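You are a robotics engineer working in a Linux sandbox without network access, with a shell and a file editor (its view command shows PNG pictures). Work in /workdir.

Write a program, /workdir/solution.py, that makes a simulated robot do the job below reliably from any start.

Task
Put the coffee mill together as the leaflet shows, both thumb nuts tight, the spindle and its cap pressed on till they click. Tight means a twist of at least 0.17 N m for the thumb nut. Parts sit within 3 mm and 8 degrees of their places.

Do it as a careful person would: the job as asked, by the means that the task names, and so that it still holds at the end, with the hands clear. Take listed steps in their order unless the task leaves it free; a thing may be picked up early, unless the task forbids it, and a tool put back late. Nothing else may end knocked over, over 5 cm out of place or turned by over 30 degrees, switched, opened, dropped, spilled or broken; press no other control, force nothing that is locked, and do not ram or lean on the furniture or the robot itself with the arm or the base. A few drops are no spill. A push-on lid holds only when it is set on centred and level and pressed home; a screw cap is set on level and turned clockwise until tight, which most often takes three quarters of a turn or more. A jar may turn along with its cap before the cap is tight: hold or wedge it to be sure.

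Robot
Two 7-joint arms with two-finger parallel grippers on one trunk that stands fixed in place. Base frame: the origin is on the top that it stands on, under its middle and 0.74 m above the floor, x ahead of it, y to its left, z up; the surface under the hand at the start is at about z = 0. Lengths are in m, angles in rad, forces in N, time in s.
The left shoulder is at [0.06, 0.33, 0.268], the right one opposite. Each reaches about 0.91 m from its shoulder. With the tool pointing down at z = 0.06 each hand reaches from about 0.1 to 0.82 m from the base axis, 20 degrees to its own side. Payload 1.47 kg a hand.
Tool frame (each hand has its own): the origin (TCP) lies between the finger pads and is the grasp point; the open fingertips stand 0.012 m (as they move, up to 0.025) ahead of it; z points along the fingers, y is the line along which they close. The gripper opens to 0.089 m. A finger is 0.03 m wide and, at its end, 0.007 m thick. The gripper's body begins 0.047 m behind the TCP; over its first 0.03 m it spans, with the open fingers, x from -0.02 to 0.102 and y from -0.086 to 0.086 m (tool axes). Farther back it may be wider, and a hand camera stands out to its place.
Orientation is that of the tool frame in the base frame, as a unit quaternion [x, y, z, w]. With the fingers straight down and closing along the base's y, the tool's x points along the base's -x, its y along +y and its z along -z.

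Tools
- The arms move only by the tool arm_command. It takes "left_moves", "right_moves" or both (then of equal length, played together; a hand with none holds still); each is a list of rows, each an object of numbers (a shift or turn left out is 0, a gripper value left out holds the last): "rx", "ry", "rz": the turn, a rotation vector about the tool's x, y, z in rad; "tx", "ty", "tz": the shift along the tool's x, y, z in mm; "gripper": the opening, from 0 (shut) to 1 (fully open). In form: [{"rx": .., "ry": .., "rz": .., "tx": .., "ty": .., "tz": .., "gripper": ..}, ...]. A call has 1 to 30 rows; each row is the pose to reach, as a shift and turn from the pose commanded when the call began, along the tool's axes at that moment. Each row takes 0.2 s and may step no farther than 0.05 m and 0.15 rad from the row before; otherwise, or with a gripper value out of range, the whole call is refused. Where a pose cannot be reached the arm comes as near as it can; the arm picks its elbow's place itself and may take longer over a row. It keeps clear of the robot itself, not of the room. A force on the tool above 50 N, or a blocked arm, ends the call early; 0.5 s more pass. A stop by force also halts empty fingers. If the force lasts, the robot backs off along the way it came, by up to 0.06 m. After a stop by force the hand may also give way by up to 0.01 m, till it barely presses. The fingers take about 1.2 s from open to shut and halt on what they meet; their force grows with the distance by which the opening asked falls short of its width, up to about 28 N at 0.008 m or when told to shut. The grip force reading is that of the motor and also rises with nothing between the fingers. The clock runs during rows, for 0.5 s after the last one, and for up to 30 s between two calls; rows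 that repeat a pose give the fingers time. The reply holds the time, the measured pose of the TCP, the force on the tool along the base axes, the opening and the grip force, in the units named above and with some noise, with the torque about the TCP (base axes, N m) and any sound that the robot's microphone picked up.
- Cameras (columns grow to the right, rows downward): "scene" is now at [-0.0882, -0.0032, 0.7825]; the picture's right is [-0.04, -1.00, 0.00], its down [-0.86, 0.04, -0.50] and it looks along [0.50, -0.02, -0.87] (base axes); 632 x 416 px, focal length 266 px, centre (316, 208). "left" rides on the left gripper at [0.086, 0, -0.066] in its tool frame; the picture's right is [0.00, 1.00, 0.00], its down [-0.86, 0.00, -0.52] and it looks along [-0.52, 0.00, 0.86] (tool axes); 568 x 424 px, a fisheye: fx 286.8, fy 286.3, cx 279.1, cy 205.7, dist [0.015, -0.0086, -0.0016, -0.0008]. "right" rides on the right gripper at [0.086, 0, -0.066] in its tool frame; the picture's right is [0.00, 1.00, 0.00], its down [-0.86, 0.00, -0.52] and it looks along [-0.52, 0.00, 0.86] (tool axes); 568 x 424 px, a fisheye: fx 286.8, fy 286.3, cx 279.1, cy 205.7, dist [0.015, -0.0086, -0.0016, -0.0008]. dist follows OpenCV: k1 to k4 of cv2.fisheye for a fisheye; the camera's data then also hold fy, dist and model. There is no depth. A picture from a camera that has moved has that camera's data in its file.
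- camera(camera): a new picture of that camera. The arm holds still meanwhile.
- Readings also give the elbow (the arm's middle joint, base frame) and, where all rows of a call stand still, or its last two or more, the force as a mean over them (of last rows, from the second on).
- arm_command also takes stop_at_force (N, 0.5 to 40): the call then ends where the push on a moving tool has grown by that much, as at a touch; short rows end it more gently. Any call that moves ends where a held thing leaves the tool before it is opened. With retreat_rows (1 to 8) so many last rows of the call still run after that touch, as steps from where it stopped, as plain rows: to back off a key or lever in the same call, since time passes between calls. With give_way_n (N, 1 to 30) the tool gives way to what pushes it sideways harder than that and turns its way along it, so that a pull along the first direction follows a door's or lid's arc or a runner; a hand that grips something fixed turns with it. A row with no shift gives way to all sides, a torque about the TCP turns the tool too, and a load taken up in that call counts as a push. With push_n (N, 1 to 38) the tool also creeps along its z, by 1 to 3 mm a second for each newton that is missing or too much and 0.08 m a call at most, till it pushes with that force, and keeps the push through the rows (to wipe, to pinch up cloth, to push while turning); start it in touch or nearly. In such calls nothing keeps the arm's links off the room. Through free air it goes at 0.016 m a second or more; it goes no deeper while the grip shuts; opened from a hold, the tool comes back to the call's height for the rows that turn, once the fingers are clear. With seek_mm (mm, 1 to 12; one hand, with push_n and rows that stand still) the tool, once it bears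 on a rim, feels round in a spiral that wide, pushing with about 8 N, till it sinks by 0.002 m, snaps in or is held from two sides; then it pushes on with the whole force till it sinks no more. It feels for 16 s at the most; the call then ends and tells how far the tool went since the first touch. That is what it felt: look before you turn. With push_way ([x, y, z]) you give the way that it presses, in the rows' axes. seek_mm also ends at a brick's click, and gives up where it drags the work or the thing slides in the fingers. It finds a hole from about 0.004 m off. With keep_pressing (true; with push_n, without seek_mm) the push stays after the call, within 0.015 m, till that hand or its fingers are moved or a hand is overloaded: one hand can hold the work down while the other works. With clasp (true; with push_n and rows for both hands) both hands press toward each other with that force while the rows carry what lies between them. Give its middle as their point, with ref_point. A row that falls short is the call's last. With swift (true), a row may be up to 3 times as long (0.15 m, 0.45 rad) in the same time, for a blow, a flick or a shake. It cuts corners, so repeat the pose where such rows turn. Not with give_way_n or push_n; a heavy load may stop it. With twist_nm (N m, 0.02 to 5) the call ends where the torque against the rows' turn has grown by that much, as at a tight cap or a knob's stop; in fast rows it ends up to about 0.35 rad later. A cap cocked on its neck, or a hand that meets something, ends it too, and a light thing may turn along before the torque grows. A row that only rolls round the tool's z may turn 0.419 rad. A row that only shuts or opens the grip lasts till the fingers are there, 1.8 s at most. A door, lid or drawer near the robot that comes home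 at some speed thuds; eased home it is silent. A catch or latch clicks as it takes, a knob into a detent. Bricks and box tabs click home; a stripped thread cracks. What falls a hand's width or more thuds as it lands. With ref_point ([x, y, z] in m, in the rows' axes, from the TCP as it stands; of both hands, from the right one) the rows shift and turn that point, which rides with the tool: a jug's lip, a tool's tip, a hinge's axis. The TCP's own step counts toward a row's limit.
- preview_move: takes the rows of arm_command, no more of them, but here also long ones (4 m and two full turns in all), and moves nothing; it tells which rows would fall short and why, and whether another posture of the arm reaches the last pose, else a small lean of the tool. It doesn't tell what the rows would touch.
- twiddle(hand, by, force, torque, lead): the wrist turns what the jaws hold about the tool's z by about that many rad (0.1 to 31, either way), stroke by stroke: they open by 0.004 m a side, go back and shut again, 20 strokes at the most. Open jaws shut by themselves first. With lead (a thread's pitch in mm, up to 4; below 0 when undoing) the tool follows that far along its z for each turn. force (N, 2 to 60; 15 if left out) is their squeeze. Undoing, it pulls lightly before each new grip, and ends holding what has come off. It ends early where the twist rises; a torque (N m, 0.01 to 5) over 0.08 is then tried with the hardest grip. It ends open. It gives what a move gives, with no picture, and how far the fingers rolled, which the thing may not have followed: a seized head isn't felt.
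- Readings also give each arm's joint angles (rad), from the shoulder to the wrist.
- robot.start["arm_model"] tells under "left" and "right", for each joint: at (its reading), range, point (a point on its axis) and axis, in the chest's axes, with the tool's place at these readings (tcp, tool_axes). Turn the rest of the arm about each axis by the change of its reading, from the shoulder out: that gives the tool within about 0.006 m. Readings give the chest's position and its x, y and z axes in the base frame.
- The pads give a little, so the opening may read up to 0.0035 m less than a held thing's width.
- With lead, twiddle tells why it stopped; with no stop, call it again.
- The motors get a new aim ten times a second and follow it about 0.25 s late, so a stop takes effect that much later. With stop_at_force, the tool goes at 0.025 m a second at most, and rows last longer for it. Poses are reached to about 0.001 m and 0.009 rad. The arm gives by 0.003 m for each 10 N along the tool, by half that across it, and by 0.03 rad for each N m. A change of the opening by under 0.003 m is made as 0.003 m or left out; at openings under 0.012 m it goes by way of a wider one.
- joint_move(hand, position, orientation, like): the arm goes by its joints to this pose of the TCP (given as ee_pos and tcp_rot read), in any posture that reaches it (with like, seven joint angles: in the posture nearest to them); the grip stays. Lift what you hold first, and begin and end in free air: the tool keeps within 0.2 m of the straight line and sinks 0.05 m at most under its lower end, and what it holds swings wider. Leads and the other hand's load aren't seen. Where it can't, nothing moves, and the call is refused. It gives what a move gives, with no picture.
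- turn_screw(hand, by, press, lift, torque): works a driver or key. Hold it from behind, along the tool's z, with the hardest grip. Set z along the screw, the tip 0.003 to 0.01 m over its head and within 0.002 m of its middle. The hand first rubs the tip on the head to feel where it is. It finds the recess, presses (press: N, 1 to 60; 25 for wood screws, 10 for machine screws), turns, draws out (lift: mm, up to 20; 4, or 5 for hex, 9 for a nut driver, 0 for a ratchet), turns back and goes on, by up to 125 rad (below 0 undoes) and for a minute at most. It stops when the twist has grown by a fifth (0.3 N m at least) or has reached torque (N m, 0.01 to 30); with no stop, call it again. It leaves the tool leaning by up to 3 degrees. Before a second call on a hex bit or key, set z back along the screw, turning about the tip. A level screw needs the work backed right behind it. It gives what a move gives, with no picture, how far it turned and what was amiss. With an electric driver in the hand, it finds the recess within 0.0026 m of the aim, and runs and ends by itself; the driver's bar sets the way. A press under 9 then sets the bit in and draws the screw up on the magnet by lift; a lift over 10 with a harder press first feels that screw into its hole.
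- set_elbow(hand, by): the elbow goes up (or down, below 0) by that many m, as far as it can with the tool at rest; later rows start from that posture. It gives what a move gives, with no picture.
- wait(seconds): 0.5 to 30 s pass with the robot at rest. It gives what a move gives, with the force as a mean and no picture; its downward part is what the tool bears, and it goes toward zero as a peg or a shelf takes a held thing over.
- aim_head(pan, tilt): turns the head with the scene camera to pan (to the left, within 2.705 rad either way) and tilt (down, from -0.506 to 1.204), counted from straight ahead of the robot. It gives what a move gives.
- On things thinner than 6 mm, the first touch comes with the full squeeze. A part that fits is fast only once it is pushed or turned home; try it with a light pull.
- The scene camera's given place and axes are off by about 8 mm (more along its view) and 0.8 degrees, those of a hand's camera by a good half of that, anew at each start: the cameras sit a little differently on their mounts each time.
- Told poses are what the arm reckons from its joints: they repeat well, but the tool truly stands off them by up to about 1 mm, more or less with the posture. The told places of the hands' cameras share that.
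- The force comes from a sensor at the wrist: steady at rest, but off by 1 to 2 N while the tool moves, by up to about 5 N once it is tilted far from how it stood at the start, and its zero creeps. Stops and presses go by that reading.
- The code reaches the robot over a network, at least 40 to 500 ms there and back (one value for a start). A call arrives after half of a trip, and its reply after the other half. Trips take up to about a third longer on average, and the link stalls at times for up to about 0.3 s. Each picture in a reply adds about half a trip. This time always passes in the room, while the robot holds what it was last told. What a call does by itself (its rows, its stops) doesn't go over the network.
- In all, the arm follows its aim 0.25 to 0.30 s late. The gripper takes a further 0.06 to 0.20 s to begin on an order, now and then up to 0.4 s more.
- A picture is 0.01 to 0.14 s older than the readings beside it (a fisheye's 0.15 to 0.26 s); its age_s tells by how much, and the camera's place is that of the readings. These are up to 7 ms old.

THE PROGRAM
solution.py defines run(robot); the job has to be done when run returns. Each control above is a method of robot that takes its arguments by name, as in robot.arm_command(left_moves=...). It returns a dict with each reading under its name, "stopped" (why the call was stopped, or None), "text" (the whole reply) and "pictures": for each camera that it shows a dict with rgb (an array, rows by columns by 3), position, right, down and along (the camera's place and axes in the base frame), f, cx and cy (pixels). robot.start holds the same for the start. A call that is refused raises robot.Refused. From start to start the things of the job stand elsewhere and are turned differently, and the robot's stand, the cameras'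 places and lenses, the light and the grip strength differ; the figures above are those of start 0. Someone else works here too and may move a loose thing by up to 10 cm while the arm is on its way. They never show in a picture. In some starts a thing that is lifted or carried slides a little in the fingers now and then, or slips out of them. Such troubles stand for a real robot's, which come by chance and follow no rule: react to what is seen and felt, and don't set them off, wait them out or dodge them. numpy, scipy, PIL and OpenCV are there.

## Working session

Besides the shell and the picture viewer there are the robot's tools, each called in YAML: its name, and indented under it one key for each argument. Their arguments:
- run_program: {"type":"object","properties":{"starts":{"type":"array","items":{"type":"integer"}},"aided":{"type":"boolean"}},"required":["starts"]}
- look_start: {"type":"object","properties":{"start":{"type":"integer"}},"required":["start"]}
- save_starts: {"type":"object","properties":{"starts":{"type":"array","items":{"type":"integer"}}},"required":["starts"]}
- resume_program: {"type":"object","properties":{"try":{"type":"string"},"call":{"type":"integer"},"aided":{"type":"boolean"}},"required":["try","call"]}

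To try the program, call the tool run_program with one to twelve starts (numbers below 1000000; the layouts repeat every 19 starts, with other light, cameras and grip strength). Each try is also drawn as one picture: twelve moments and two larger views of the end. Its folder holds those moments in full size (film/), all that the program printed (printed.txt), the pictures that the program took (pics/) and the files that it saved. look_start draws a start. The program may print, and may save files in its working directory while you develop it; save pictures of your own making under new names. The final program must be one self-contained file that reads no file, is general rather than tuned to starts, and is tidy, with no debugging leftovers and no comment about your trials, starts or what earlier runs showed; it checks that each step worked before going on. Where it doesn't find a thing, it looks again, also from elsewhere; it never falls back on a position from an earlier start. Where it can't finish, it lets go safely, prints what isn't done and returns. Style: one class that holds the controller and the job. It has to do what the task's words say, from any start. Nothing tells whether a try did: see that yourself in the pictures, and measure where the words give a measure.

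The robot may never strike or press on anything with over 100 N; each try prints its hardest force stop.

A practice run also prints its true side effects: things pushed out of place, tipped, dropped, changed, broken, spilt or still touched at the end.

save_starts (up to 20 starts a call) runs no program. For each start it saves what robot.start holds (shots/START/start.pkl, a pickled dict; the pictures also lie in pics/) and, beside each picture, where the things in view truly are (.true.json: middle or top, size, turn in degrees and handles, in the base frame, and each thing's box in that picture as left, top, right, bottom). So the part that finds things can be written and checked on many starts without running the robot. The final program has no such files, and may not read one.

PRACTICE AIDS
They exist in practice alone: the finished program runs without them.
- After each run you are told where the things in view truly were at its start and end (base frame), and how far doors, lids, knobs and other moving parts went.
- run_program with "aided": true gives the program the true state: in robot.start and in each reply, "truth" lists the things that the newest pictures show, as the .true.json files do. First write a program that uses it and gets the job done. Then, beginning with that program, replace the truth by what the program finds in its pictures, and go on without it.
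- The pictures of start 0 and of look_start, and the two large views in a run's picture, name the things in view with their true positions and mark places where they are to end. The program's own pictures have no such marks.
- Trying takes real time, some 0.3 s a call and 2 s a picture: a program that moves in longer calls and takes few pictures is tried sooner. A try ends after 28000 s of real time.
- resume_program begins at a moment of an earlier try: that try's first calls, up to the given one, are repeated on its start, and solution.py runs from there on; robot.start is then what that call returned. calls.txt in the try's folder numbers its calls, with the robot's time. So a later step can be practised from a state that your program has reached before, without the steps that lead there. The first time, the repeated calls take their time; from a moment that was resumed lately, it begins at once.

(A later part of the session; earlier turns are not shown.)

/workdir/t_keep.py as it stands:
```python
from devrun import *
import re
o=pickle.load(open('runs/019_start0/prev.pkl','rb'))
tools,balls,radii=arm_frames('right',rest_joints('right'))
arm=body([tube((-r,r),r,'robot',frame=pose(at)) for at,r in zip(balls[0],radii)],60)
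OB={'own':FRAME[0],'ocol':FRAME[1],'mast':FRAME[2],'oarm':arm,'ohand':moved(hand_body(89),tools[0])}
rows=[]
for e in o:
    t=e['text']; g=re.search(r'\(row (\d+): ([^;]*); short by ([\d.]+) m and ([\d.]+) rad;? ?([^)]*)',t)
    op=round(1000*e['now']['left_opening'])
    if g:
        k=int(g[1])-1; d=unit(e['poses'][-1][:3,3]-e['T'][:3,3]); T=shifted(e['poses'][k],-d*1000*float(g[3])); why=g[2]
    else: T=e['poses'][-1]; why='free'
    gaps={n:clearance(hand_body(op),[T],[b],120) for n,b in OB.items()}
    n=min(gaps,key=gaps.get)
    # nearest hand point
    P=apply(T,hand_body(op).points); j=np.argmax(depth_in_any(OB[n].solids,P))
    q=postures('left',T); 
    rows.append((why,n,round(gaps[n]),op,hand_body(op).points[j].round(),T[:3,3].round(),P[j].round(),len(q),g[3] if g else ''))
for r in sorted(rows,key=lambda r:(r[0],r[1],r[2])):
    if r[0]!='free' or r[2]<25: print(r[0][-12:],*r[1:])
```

```bash
cd /workdir && python3 t_keep.py | cut -c1-150; cat runs/019_start0/solution.py | tail -32
```

```text
free mast -19 88 [ 29.  -5. -47.] [-20.   0. 300.] [ -7.   1. 354.] 132 
free mast -19 88 [-21.  -5. -47.] [-20.   0. 300.] [-30.  -1. 351.] 130 
free mast -19 88 [ 38.   0. -80.] [-20.   0. 300.] [-20.  -1. 389.] 128 
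free mast -19 89 [-60.   5. -79.] [-20.   0. 300.] [-26.  -1. 399.] 98 
free ocol 2 88 [-16.  64. -40.] [ 200. -330.  330.] [ 126. -341.  347.] 83 
free ocol 3 30 [-21.  54. -47.] [ 200. -330.  330.] [ 128. -331.  348.] 85 
free ocol 4 88 [ 16. -64. -31.] [ 200. -330.  330.] [ 129. -322.  346.] 67 
free ocol 7 88 [-16.  64. -31.] [ 200. -330.  330.] [ 132. -317.  351.] 79 
free ocol 8 30 [  8. -69. -34.] [ 200. -330.  330.] [ 128. -312.  353.] 64 
free ohand -7 89 [ -38.   52. -160.] [ 200. -330.  330.] [ 252. -325.  495.] 38 
free ohand -5 30 [  38.  -52. -141.] [ 200. -330.  330.] [ 257. -323.  474.] 74 
free ohand 11 88 [  38.  -52. -113.] [ 200. -330.  330.] [ 268. -301.  437.] 74 
free ohand 12 30 [ -38.   19. -165.] [ 200. -330.  330.] [ 208. -313.  499.] 52 
he shoulder) own -4 30 [-60. -20. -79.] [115. 217. 120.] [ 85. 273. 199.] 95 0.018
he shoulder) own 2 30 [-60.  20. -79.] [130. 222. 113.] [ 88. 268. 192.] 102 0.007
he shoulder) own 7 88 [ -8.  90. -82.] [156. 175. 149.] [ 98. 268. 202.] 100 0.007
he shoulder) own 12 88 [  38.  -52. -165.] [228. 234. 189.] [137. 337. 303.] 108 0.009
he shoulder) own 30 30 [ -38.    0. -165.] [227. 141. 256.] [130. 247. 345.] 69 0.01
he shoulder) own 34 30 [  38.  -52. -165.] [106. 119. 154.] [129. 252. 268.] 102 0.019
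he shoulder) own 67 30 [ -38.    0. -165.] [255. 109. 221.] [158. 215. 311.] 65 0.005
he shoulder) own 39 88 [  38.  -52. -165.] [236. 142. 188.] [146. 244. 302.] 101 0.012
he shoulder) mast 21 30 [112. -17. -78.] [ 126. -138.  128.] [ 92.  -5. 128.] 229 0.004
he shoulder) ohand 13 88 [ -60.  -15. -126.] [ 215. -246.  319.] [ 244. -301.  444.] 50 0.011
is stretched ohand 9 30 [ -38.  -52. -160.] [ 202. -292.  324.] [ 220. -341.  489.] 0 0.006
is stretched ohand 12 88 [ -60.  -20. -112.] [ 206. -307.  327.] [ 240. -323.  450.] 0 0.009
he other arm mast 23 88 [ -38.   -9. -165.] [ 121. -159.  295.] [ 35. -43. 385.] 126 0.023
he other arm mast 31 30 [  38.  -52. -165.] [ 113. -176.  285.] [ 46. -57. 398.] 130 0.008
he other arm mast 37 88 [  38.  -38. -165.] [ 122. -164.  280.] [ 45. -57. 393.] 125 0.021
he other arm mast 39 89 [ 112.  -11. -104.] [ 114. -151.  279.] [ 50. -59. 383.] 73 0.015
he other arm mast 48 88 [ -38.   28. -165.] [ 116. -171.  309.] [ 65. -75. 443.] 115 0.006
he other arm ocol -13 30 [  8.  69. -34.] [ 139. -238.  293.] [  98. -293.  327.] 86 0.012
he other arm ocol -10 88 [ -8. -90. -82.] [ 127. -193.  121.] [  74. -276.  192.] 38 0.019
he other arm ocol -8 30 [  8.  69. -48.] [ 142. -241.  283.] [  82. -276.  331.] 87 0.01
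he other arm ocol -8 89 [  0.  90. -47.] [ 134. -199.  162.] [  97. -285.  201.] 73 0.011
he other arm ocol -7 30 [  0.  69. -70.] [ 106. -203.  119.] [  90. -281.  177.] 63 0.02
he other arm ocol 4 88 [112. -17. -62.] [ 131. -246.  120.] [ 107. -277.  243.] 104 0.013
he other arm ocol 5 30 [ -8.  69. -34.] [ 127. -235.  309.] [ 126. -304.  343.] 86 0.006
he other arm ocol 7 88 [112.  17. -62.] [ 141. -250.  149.] [ 112. -276.  272.] 173 0.008
he other arm ocol 10 30 [  8.  69. -39.] [ 126. -223.  129.] [  60. -254.  162.] 177 0.004
he other arm ocol 12 30 [  8.  69. -70.] [ 156. -218.  174.] [ 115. -274.  244.] 61 0.012
he other arm ocol 13 88 [ 15. -51.  13.] [ 142. -232.  283.] [ 125. -284.  278.] 88 0.005
he other arm ocol 14 30 [  8.  69. -70.] [ 157. -224.  145.] [  98. -260.  215.] 59 0.008
he other arm ocol 14 30 [112.  17. -62.] [ 147. -199.  147.] [ 106. -264.  250.] 105 0.008
he other arm ocol 14 88 [  8.  90. -82.] [ 154. -169.  266.] [  92. -254.  329.] 72 0.009
he other arm ocol 15 88 [ -8. -90. -82.] [ 139. -168.  279.] [  86. -252.  351.] 56 0.007
he other arm ocol 15 30 [  8.  69. -70.] [ 115. -179.  286.] [ 103. -261.  339.] 92 0.006
he other arm ocol 17 88 [-15.  51.  13.] [ 105. -208.  291.] [ 116. -261.  283.] 88 0.011
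he other arm ocol 18 88 [ 15. -44.  13.] [ 133. -244.  282.] [ 135. -292.  284.] 64 0.016
he other arm ocol 18 89 [-15. -58.   2.] [ 151. -228.  310.] [  94. -246.  311.] 72 0.005
he other arm ocol 19 30 [  8.  69. -39.] [ 123. -187.  273.] [ 108. -260.  300.] 93 0.013
he other arm ocol 19 88 [ 38.  52. -80.] [ 139. -187.  299.] [  99. -252.  367.] 92 0.013
he other arm ocol 19 30 [-15.  18.  25.] [  98. -236.  114.] [  99. -268.  102.] 146 0.008
he other arm ocol 20 88 [112.  17. -62.] [ 111. -184.  158.] [ 111. -261.  261.] 128 0.009
he other arm ocol 22 30 [ -8. -69. -34.] [ 137. -193.  277.] [  98. -250.  312.] 95 0.008
he other arm ocol 23 88 [ 77. -17. -62.] [ 107. -202.  280.] [  91. -246.  368.] 102 0.006
he other arm ocol 24 30 [-38.  52. -80.] [ 106. -183.  289.] [  86. -245.  369.] 103 0.017
he other arm ocol 26 88 [  8.  90. -82.] [ 162. -155.  173.] [ 101. -240.  236.] 78 0.009
he other arm ocol 27 88 [  38.  -52. -165.] [ 156. -174.  153.] [  88. -237.  304.] 109 0.02
he other arm ocol 27 88 [15. 51. 13.] [ 152. -239.  298.] [  97. -238.  300.] 119 0.006
he other arm ocol 28 30 [ -8.  69. -34.] [ 116. -181.  282.] [ 119. -251.  315.] 107 0.004
he other arm ocol 29 30 [ 112.   17. -104.] [146. -94. 277.] [  97. -238.  298.] 93 0.019
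he other arm ocol 29 30 [112.  17. -62.] [ 120. -178.  292.] [ 145. -288.  354.] 106 0.019
he other arm ocol 29 89 [  8.  90. -51.] [ 153. -166.  285.] [ 122. -258.  323.] 80 0.006
he other arm ocol 30 30 [-38.  52. -80.] [ 153. -197.  201.] [ 121. -252.  281.] 86 0.01
he other arm ocol 30 30 [  8.  69. -66.] [ 126. -173.  277.] [  84. -228.  343.] 88 0.024
he other arm ocol 30 30 [  8.  69. -34.] [ 147. -190.  285.] [  83. -222.  315.] 124 0.013
he other arm ocol 32 89 [  38.   52. -165.] [ 111. -141.  139.] [ 102. -233.  290.] 83 0.007
he other arm ocol 33 30 [112. -17. -62.] [ 138. -160.  158.] [ 106. -231.  262.] 103 0.015
he other arm ocol 33 30 [ 112.   17. -104.] [150. -84. 139.] [ 100. -228.  160.] 79 0.006
he other arm ocol 33 30 [ 72.  17. -62.] [ 137. -214.  291.] [ 108. -245.  378.] 90 0.004
he other arm ocol 33 88 [-60.  20. -79.] [ 113. -185.  127.] [  90. -223.  218.] 112 0.016
he other arm ocol 35 88 [  8. -90. -82.] [ 158. -170.  291.] [ 145. -263.  369.] 93 0.007
he other arm ocol 35 88 [112. -17. -62.] [ 165. -205.  156.] [  91. -224.  260.] 67 0.005
he other arm ocol 36 30 [  38.  -52. -165.] [ 124. -142.  150.] [  73. -220.  301.] 113 0.013
he other arm ocol 36 30 [  8.  69. -66.] [ 129. -166.  119.] [  87. -221.  185.] 104 0.011
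he other arm ocol 37 88 [112. -17. -62.] [ 126. -149.  138.] [  89. -217.  242.] 112 0.014
he other arm ocol 37 89 [-15. -58.   2.] [ 172. -205.  185.] [ 114. -223.  187.] 92 0.011
he other arm ocol 37 30 [ -8. -69. -34.] [ 144. -181.  131.] [ 105. -237.  166.] 116 0.006
he other arm ocol 38 30 [-38.  52. -80.] [ 113. -163.  124.] [  93. -224.  204.] 118 0.016
he other arm ocol 38 30 [112.  17. -62.] [ 125. -166.  134.] [ 150. -276.  196.] 101 0.012
he other arm ocol 39 88 [  38.   52. -165.] [ 157. -155.  196.] [ 121. -240.  346.] 67 0.014
he other arm ocol 41 30 [ 72.   0. -62.] [ 120. -199.  299.] [  96. -230.  386.] 104 0.006
he other arm ocol 42 89 [  38.   52. -104.] [ 109. -146.  291.] [  93. -225.  382.] 88 0.022
he other arm ocol 44 89 [ -38.  -52. -160.] [ 112. -160.  121.] [  85. -218.  281.] 102 0.006
he other arm ocol 44 30 [-60.  -5. -79.] [ 126. -189.  145.] [ 107. -224.  236.] 106 0.023
he other arm ocol 47 30 [-15.  22.  25.] [ 115. -191.  303.] [ 120. -226.  291.] 120 0.009
he other arm ocol 49 30 [-55.  20. -79.] [ 121. -200.  305.] [ 127. -239.  394.] 82 0.01
he other arm ocol 53 30 [  38.  -52. -122.] [ 126. -136.  284.] [  85. -210.  393.] 87 0.018
he other arm ohand -8 30 [ -33.   52. -165.] [ 202. -320.  330.] [ 253. -333.  498.] 57 0.01
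he other arm ohand -7 30 [  38.   52. -165.] [ 209. -281.  329.] [ 253. -329.  494.] 54 0.014
he other arm ohand -5 30 [  38.   52. -151.] [ 205. -281.  324.] [ 257. -319.  475.] 58 0.006
he other arm ohand -1 30 [  75.    7. -130.] [ 214. -279.  320.] [ 264. -335.  450.] 56 0.006
he other arm ohand -1 30 [  65.   -7. -130.] [ 209. -282.  321.] [ 260. -322.  451.] 58 0.01
he other arm ohand 2 30 [  38.  -28. -165.] [ 207. -282.  325.] [ 248. -306.  490.] 54 0.01
he other arm ohand 3 30 [  38.  -19. -165.] [ 221. -278.  315.] [ 254. -306.  479.] 57 0.009
he other arm ohand 4 88 [  65.   -7. -130.] [ 204. -319.  327.] [ 249. -306.  465.] 61 0.012
he other arm ohand 6 89 [ -38.   19. -165.] [ 204. -282.  322.] [ 239. -306.  487.] 27 0.007
he other arm ohand 8 30 [ -38.   52. -113.] [ 205. -302.  329.] [ 267. -302.  444.] 77 0.006
he other arm ohand 13 88 [  38.  -19. -165.] [ 214. -225.  320.] [ 247. -297.  470.] 38 0.008
he other arm ohand 14 30 [  38.  -52. -104.] [ 209. -271.  326.] [ 256. -295.  436.] 82 0.012
he other arm ohand 18 89 [  65.   -7. -130.] [ 204. -218.  319.] [ 256. -298.  429.] 63 0.01
he other arm ohand 20 88 [ -38.   52. -165.] [ 211. -235.  318.] [ 241. -278.  487.] 81 0.021
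he other arm ohand 20 88 [  38.  -52. -113.] [ 204. -262.  315.] [ 252. -287.  433.] 87 0.007
he other arm ohand 30 30 [  38.  -47. -165.] [ 227. -148.  304.] [ 247. -281.  418.] 80 0.007
he other arm ohand 44 88 [  38.  -52. -165.] [ 244. -201.  294.] [ 281. -251.  460.] 89 0.006
he other arm ohand 50 30 [ -33.   52. -165.] [ 208. -185.  303.] [ 267. -245.  457.] 93 0.015
he other arm ohand 58 88 [  24.   52. -165.] [ 222. -132.  268.] [ 219. -257.  389.] 69 0.009
he other arm ohand 62 88 [  38.  -52. -165.] [252. -94. 286.] [ 227. -152.  452.] 68 0.012
he other arm ohand 65 30 [  38.   52. -165.] [ 224. -130.  279.] [ 298. -245.  392.] 74 0.01
he other arm ohand 70 30 [ -38.    9. -165.] [226. -95. 295.] [ 266. -145.  452.] 79 0.017
he other arm ohand 77 89 [ -38.   52. -165.] [ 225. -106.  288.] [ 240. -187.  445.] 75 0.012
robot's body mast -20 89 [  8.  62. -58.] [ 22.  49. 295.] [-22.  -0. 349.] 150 0.003
robot's body mast -20 88 [-10.  51.   2.] [ 27.  -0. 300.] [-25.  -0. 300.] 130 0.009
robot's body mast -20 30 [ -55.  -20. -126.] [ 47. -15. 126.] [ -9.  -0. 252.] 149 0.006
robot's body mast -20 88 [ 16. -48. -31.] [ 23.  24. 292.] [-18.  -0. 326.] 115 0.011
robot's body mast -20 30 [  77.   17. -104.] [  3.  11. 300.] [-27.  -0. 426.] 128 0.013
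robot's body mast -20 30 [ -30.   20. -121.] [ 19.  40. 292.] [-10.   0. 409.] 137 0.01
robot's body mast -20 88 [112. -17. -78.] [115.  36. 146.] [ -9.  -0. 194.] 160 0.013
robot's body mast -20 89 [ -8. -90. -78.] [ 27.  51. 287.] [-48.   0. 366.] 133 0.004
robot's body mast -20 30 [-16.  27. -14.] [  4.  -4. 296.] [-28.  -0. 311.] 128 0.012
robot's body mast -20 30 [ -30.   20. -126.] [ -3.  -5. 299.] [-38.   0. 425.] 139 0.006
robot's body mast -20 88 [ 15. -58.   3.] [ 19.  27. 295.] [-33.  -0. 292.] 131 0.009
robot's body mast -20 30 [15. 28.  0.] [  3.   3. 298.] [-28.  -0. 304.] 142 0.011
robot's body mast -20 30 [ 38.  47. -80.] [ 35.  10. 293.] [-20.   0. 376.] 138 0.008
robot's body mast -20 30 [-15. -18.  25.] [  0.  12. 301.] [-25.  -0. 281.] 132 0.011
robot's body mast -20 88 [15. 58.  3.] [ 23. -10. 299.] [-34.   0. 308.] 136 0.008
robot's body mast -20 30 [  8.  63. -70.] [ 18.  30. 296.] [-38.  -0. 366.] 136 0.009
robot's body mast -20 89 [  0. -62. -36.] [ 37.  -6. 305.] [-26.  -0. 340.] 127 0.008
robot's body mast -20 30 [-16.  19. -28.] [  1.  16. 296.] [-10.   0. 328.] 107 0.014
robot's body mast -20 88 [10. 58.  3.] [ 22.  23. 305.] [-32.   0. 306.] 136 0.012
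robot's body mast -20 30 [ 29. -40. -47.] [ 14.  11. 292.] [-41.  -0. 331.] 137 0.012
robot's body mast -19 30 [-38.   9. -80.] [ -1.  21. 297.] [-34.   1. 377.] 133 0.014
robot's body mast -19 30 [ 0. 22. 25.] [  6.  10. 292.] [-18.   1. 272.] 119 0.005
robot's body mast -19 30 [-38.  -9. -80.] [  3.  -5. 302.] [-35.   1. 382.] 124 0.012
robot's body mast -19 88 [ 38. -52. -80.] [  8.  26. 298.] [-51.  -0. 378.] 133 0.01
robot's body mast -19 30 [ 97. -17. -62.] [ 72.  57. 285.] [-23.  -1. 321.] 152 0.012
robot's body mast -19 88 [  72.  -11. -104.] [ 79.  27. 293.] [-13.   1. 376.] 147 0.006
robot's body mast -19 30 [-21.  40. -80.] [ -1.  15. 295.] [-44.   1. 375.] 143 0.011
robot's body mast -19 88 [ 112.   17. -104.] [ 42.  32. 102.] [ -9.   1. 243.] 111 0.009
robot's body mast -18 30 [  38.   52. -113.] [ 58.  80. 103.] [-13.  -2. 174.] 113 0.006
robot's body mast -18 88 [112.  11. -62.] [ 53. -11. 104.] [-23.  -2. 208.] 149 0.011
robot's body mast -18 30 [ -55.   20. -126.] [ 47. -21. 112.] [ -6.   2. 238.] 131 0.013
robot's body mast -18 89 [ -8. -90. -83.] [ 80. -10. 138.] [-10.  -2. 221.] 119 0.011
robot's body mast -18 30 [-15.  15.  25.] [  1.   9. 295.] [-27.  -2. 284.] 137 0.011
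robot's body mast -17 30 [-15.  22.  25.] [27. 53. 92.] [20. 28. 67.] 157 0.015
robot's body mast -17 88 [ 80.   7. -88.] [  3.  -4. 296.] [-33.   3. 410.] 137 0.011
robot's body mast -16 30 [-38.  52. -80.] [ 59. -13. 105.] [ -4.  -0. 185.] 133 0.015
robot's body mast -15 30 [15. 28.  0.] [ 58.  31. 104.] [51.  0. 96.] 129 0.008
robot's body mast -15 30 [ 10. -15.  25.] [ 48.  32. 115.] [48.  8. 96.] 110 0.012
robot's body mast -15 88 [  8. -90. -82.] [ 66.  60. 113.] [ -6.   5. 195.] 127 0.015
robot's body mast -15 30 [15. 15. 25.] [ 59.  11. 111.] [37. -7. 95.] 125 0.003
robot's body mast -15 88 [-15.  44.  13.] [ 24.  -6. 289.] [-24.  -5. 287.] 120 0.008
robot's body mast -15 30 [15. 22. 14.] [ 51.  31. 115.] [52.  8. 95.] 129 0.011
robot's body mast -14 30 [ 112.  -17. -104.] [ 98.  73. 156.] [-19.   6. 230.] 132 0.012
robot's body mast -14 30 [-15. -15.  25.] [  2.  20. 301.] [-25.   6. 289.] 131 0.014
robot's body mast -14 88 [-15.  44.  -2.] [24. 35. 91.] [35. -9. 97.] 144 0.009
robot's body mast -14 30 [ 24.  54. -80.] [ 40.  47. 100.] [ -2.   6. 180.] 151 0.012
robot's body mast -14 30 [ 24. -54. -80.] [ 63.  26. 103.] [ -3.   6. 175.] 138 0.009
robot's body mast -13 30 [ -8.  69. -57.] [ 81.  18. 123.] [ -1.   6. 157.] 100 0.006
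robot's body mast -12 88 [-15. -51.   3.] [ 71.  51. 108.] [35. 14. 99.] 130 0.017
robot's body mast -12 30 [-15.  15.  25.] [ 46.  39. 113.] [52. 14. 92.] 129 0.017
robot's body mast -11 30 [15. 28. -9.] [ 41.  47. 101.] [ 35.  14. 100.] 122 0.007
robot's body mast -8 89 [  8.  90. -83.] [ 49.  80. 120.] [-16.  12. 198.] 147 0.008
robot's body mast -8 88 [-16.  64. -26.] [ 68.  -0. 140.] [  4.  -4. 169.] 124 0.009
robot's body mast -7 88 [-15.  44.  13.] [ 70. -21. 123.] [ 30.  -3. 104.] 196 0.015
robot's body mast -7 88 [15. 58.  3.] [ 53.  40. 141.] [  0.  13. 145.] 90 0.014
robot's body mast -6 88 [-10.  44.  13.] [48. -2. 94.] [27. 36. 78.] 140 0.011
robot's body mast -6 30 [ -8.  69. -66.] [54. 57. 96.] [  0.  14. 162.] 155 0.013
robot's body mast -3 89 [ 15. -44.   2.] [ 29.  -5. 101.] [67. 22. 91.] 104 0.003
robot's body mast -2 88 [-15.  51.  13.] [ 65. -11. 119.] [ 10. -14. 118.] 102 0.005
robot's body mast 34 88 [ 112.  -17. -104.] [163. -49. 291.] [ 57.  -9. 395.] 108 0.012
robot's body mast 35 88 [ 112.  -17. -104.] [164. -46. 171.] [ 59.  -6. 275.] 122 0.016
robot's body mast 46 88 [112. -17. -62.] [ 146. -132.  143.] [ 58. -60. 206.] 93 0.016
robot's body mast 47 88 [112. -11. -62.] [ 141. -142.  285.] [ 58. -67. 347.] 66 0.004
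robot's body ocol -3 30 [ -8.  69. -66.] [ 114. -208.  118.] [ 100. -282.  177.] 63 0.006
robot's body ocol 3 30 [ -8.  69. -57.] [ 101. -220.  123.] [ 117. -291.  174.] 67 0.01
robot's body ohand 75 88 [ -38.  -52. -165.] [237. -73. 309.] [ 244. -138.  474.] 84 0.008
robot's body own -32 30 [  8. -69. -34.] [150. 279. 275.] [ 92. 319. 307.] 181 0.01
robot's body own -30 88 [112. -17. -62.] [178. 277. 253.] [ 90. 349. 315.] 165 0.004
robot's body own -30 88 [ -8.  90. -78.] [136. 207. 264.] [ 76. 298. 313.] 172 0.016
robot's body own -28 30 [-60.  20. -79.] [152. 299. 238.] [ 95. 327. 317.] 163 0.011
robot's body own -23 88 [ -8.  90. -78.] [203. 317. 270.] [ 95. 305. 320.] 168 0.012
robot's body own -22 88 [-21.  54. -52.] [119. 258. 278.] [ 57. 286. 316.] 134 0.012
robot's body own -19 88 [ 72. -17. -62.] [168. 312. 264.] [ 97. 333. 326.] 172 0.012
robot's body own -19 30 [  8.  69. -39.] [148. 253. 269.] [ 98. 302. 308.] 169 0.009
robot's body own -19 30 [ -8.  69. -70.] [143. 235. 257.] [ 90. 293. 317.] 157 0.012
robot's body own -18 30 [ -8. -69. -34.] [109. 230. 270.] [ 95. 297. 304.] 160 0.011
robot's body own -16 30 [-35.  20. -79.] [106. 259. 250.] [ 74. 282. 329.] 150 0.008
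robot's body own -16 88 [ -38.   52. -132.] [157. 211. 219.] [ 86. 287. 323.] 85 0.012
robot's body own -15 30 [-45. -20. -79.] [156. 326. 251.] [107. 332. 330.] 171 0.011
robot's body own -15 88 [ -60.   20. -121.] [205. 227. 287.] [107. 312. 330.] 131 0.015
robot's body own -14 88 [  8. -90. -82.] [214. 309. 233.] [112. 331. 296.] 190 0.006
robot's body own -14 88 [ 112.  -17. -104.] [177. 186. 253.] [112. 324. 274.] 108 0.011
robot's body own -13 88 [ 72. -11. -62.] [134. 289. 245.] [104. 316. 332.] 139 0.012
robot's body own -13 88 [  8. -90. -82.] [215. 309. 168.] [113. 331. 231.] 115 0.01
robot's body own -13 30 [ 112.  -17. -104.] [147. 168. 265.] [111. 316. 286.] 156 0.013
robot's body own -12 89 [ 97. -17. -62.] [136. 225. 273.] [114. 333. 309.] 169 0.01
robot's body own -11 88 [112. -17. -62.] [169. 269. 134.] [114. 324. 238.] 168 0.012
robot's body own -11 30 [ -38.   52. -165.] [171. 289. 161.] [109. 306. 326.] 89 0.008
robot's body own -11 88 [ -38.   52. -151.] [241. 263. 249.] [115. 331. 328.] 116 0.008
robot's body own -10 88 [ 112.  -17. -104.] [221. 304. 214.] [115. 344. 318.] 165 0.003
robot's body own -10 89 [112. -17. -99.] [180. 215. 185.] [110. 305. 284.] 151 0.006
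robot's body own -10 30 [-21.  54. -74.] [160. 293. 258.] [102. 293. 332.] 159 0.009
robot's body own -10 30 [-15.  18.  25.] [133. 288. 250.] [101. 292. 238.] 128 0.012
robot's body own -10 30 [-15. -28.  15.] [113. 257. 249.] [ 97. 288. 246.] 139 0.006
robot's body own -9 88 [  8.  90. -78.] [157. 240. 260.] [117. 324. 334.] 153 0.011
robot's body own -9 30 [-35. -20. -79.] [101. 246. 256.] [ 90. 284. 336.] 158 0.016
robot's body own -8 88 [  0.  90. -46.] [155. 216. 237.] [102. 291. 280.] 171 0.011
robot's body own -8 30 [ 112.   17. -104.] [201. 198. 157.] [ 99. 287. 231.] 98 0.005
robot's body own -7 30 [  8. -69. -39.] [172. 266. 179.] [114. 307. 215.] 148 0.01
robot's body own -7 30 [ -8. -69. -70.] [192. 310. 243.] [119. 335. 305.] 186 0.012
robot's body own -7 30 [ 112.   17. -104.] [201. 197. 237.] [100. 287. 311.] 148 0.009
robot's body own -6 30 [-15. -22.  25.] [118. 263. 240.] [109. 296. 228.] 143 0.003
robot's body own -6 88 [-60.  20. -79.] [110. 240. 124.] [ 82. 275. 216.] 107 0.017
robot's body own -6 30 [  8.  69. -70.] [150. 232. 255.] [101. 286. 322.] 162 0.012
robot's body own -6 30 [  8.  69. -34.] [192. 328. 243.] [119. 317. 266.] 188 0.006
robot's body own -5 30 [  8.  69. -70.] [151. 231. 171.] [102. 285. 237.] 108 0.005
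robot's body own -5 88 [  0.  90. -46.] [158. 213. 157.] [104. 288. 199.] 129 0.006
robot's body own -4 30 [-60. -20. -79.] [185. 325. 176.] [122. 326. 256.] 146 0.011
robot's body own -4 89 [-15.  52.  12.] [161. 299. 262.] [107. 289. 254.] 149 0.008
robot's body own -3 88 [-15.  44.  13.] [ 99. 259. 260.] [ 53. 267. 252.] 139 0.006
robot's body own -3 30 [  8.  69. -48.] [160. 243. 170.] [112. 294. 217.] 148 0.011
robot's body own -3 88 [  38.   52. -165.] [166. 232. 149.] [ 82. 271. 300.] 90 0.004
robot's body own -3 88 [15. 58.  3.] [122. 230. 250.] [106. 287. 254.] 152 0.014
robot's body own -3 30 [ -8. -69. -70.] [195. 310. 172.] [123. 335. 234.] 130 0.005
robot's body own -2 89 [  38.  -52. -160.] [185. 302. 172.] [121. 310. 332.] 125 0.012
robot's body own -1 89 [  38.  -52. -104.] [186. 302. 235.] [122. 310. 338.] 160 0.009
robot's body own 0 30 [ -8. -69. -34.] [118. 213. 140.] [103. 280. 175.] 85 0.018
robot's body own 1 30 [  8.  69. -34.] [198. 328. 162.] [125. 317. 186.] 130 0.011
robot's body own 1 88 [-15. -58.   3.] [169. 277. 255.] [126. 318. 256.] 164 0.012
robot's body own 1 89 [  38.  -52. -165.] [153. 200. 155.] [ 98. 275. 306.] 94 0.011
robot's body own 3 89 [-38.  52. -80.] [168. 296. 200.] [114. 287. 286.] 156 0.008
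robot's body own 3 30 [ -8. -69. -34.] [164. 326. 162.] [113. 374. 195.] 170 0.012
robot's body own 3 88 [112. -17. -62.] [217. 260. 188.] [129. 331. 251.] 156 0.008
robot's body own 3 30 [ -60.   20. -121.] [184. 288. 140.] [128. 316. 261.] 93 0.009
robot's body own 3 88 [ -8.  90. -82.] [234. 314. 231.] [125. 305. 283.] 122 0.012
robot's body own 4 30 [ -8. -69. -34.] [166. 326. 276.] [115. 374. 309.] 153 0.012
robot's body own 4 88 [-15. -58.   3.] [171. 275. 168.] [129. 317. 169.] 161 0.006
robot's body own 4 30 [  38.  -52. -165.] [197. 218. 191.] [129. 337. 304.] 113 0.015
robot's body own 4 88 [ -38.   52. -165.] [257. 224. 255.] [124. 300. 345.] 83 0.024
robot's body own 6 88 [ 29.  54. -47.] [123. 229. 111.] [115. 283. 166.] 132 0.016
robot's body own 6 88 [  8.  90. -46.] [145. 222. 245.] [130. 314. 284.] 175 0.007
robot's body own 6 88 [-15.  44.  13.] [ 94. 258. 247.] [ 46. 259. 246.] 125 0.012
robot's body own 8 89 [-15. -44.  12.] [105. 239. 256.] [119. 286. 254.] 131 0.009
robot's body own 9 88 [112.  17. -62.] [186. 195. 206.] [ 97. 265. 268.] 154 0.016
robot's body own 9 88 [-60.   5. -79.] [ 94. 258.  95.] [ 88. 260. 194.] 159 0.014
robot's body own 10 88 [  8.  80. -35.] [139. 230. 111.] [121. 311. 142.] 174 0.012
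robot's body own 10 30 [-15. -28.  15.] [118. 250. 127.] [102. 281. 123.] 176 0.008
robot's body own 11 30 [ -8.  69. -70.] [162. 213. 146.] [109. 271. 206.] 88 0.004
robot's body own 14 30 [-15. -22.  25.] [124. 256. 112.] [115. 290. 100.] 184 0.012
robot's body own 14 30 [-15.  22.  25.] [144. 282. 140.] [110. 283. 128.] 185 0.014
robot's body own 16 89 [-15. -44.  12.] [103. 243. 112.] [117. 290. 111.] 177 0.005
import os; os.environ['OPENBLAS_NUM_THREADS']='1'
import sys; sys.path.insert(0,'/workdir')
from devrun import *
import contextlib
def run(robot):
    rec=Rec(robot); m=rec.m=MillAssembler(rec); out=[]
    rng=np.random.default_rng(1)
    with contextlib.redirect_stdout(rec.log):
      try:
        for h in HANDS: m.draw_in(h)
        for h in HANDS: m.park(h)
        print(m.now['text'])
        m.room=FLOOR+[moved(s,pose((325,-50,0))) for s in SURROUNDINGS]
        n=0
        for it in range(400):
            if n>=36: break
            T=pose((rng.uniform(220,330),rng.uniform(-150,420),rng.uniform(200,330)),tool_axes(rng.uniform(-np.pi,np.pi),rng.choice([0,0,14,-25,35,-45])*DEG))
            if m.gap_along('left',[T],m.obstacles('left'),40)<40 or not m.posture('left',[T],m.obstacles('left')): continue
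            try: m.travel('left',T)
            except Trouble as e: print(e); continue
            m.set_fingers('left',[30,88][n%2]); n+=1
            T=m.tool('left')
            for tgt in ([60,330,60],[60,330,250],[-20,0,60],[-20,0,300],[60,-330,80],[60,-330,300],[200,-330,330]):
                d=np.array(tgt,float)-T[:3,3]; k=min(30,int(length(d)/12))
                ps=[shifted(T,d*(i+1)/k) for i in range(k)]
                rows=[dict(zip(("tx","ty","tz","rx","ry","rz"),map(float,step_between(T,P)))) for P in ps]
                r=robot.preview_move(left_moves=rows)
                out.append(dict(T=T,poses=ps,text=r['text'],keys=list(r),now={a:b for a,b in m.now.items() if a not in('pictures','text','truth')}))
      except Exception as e: print(traceback.format_exc())
    pickle.dump(out,open('prev.pkl','wb')); rec.log.flush()
```

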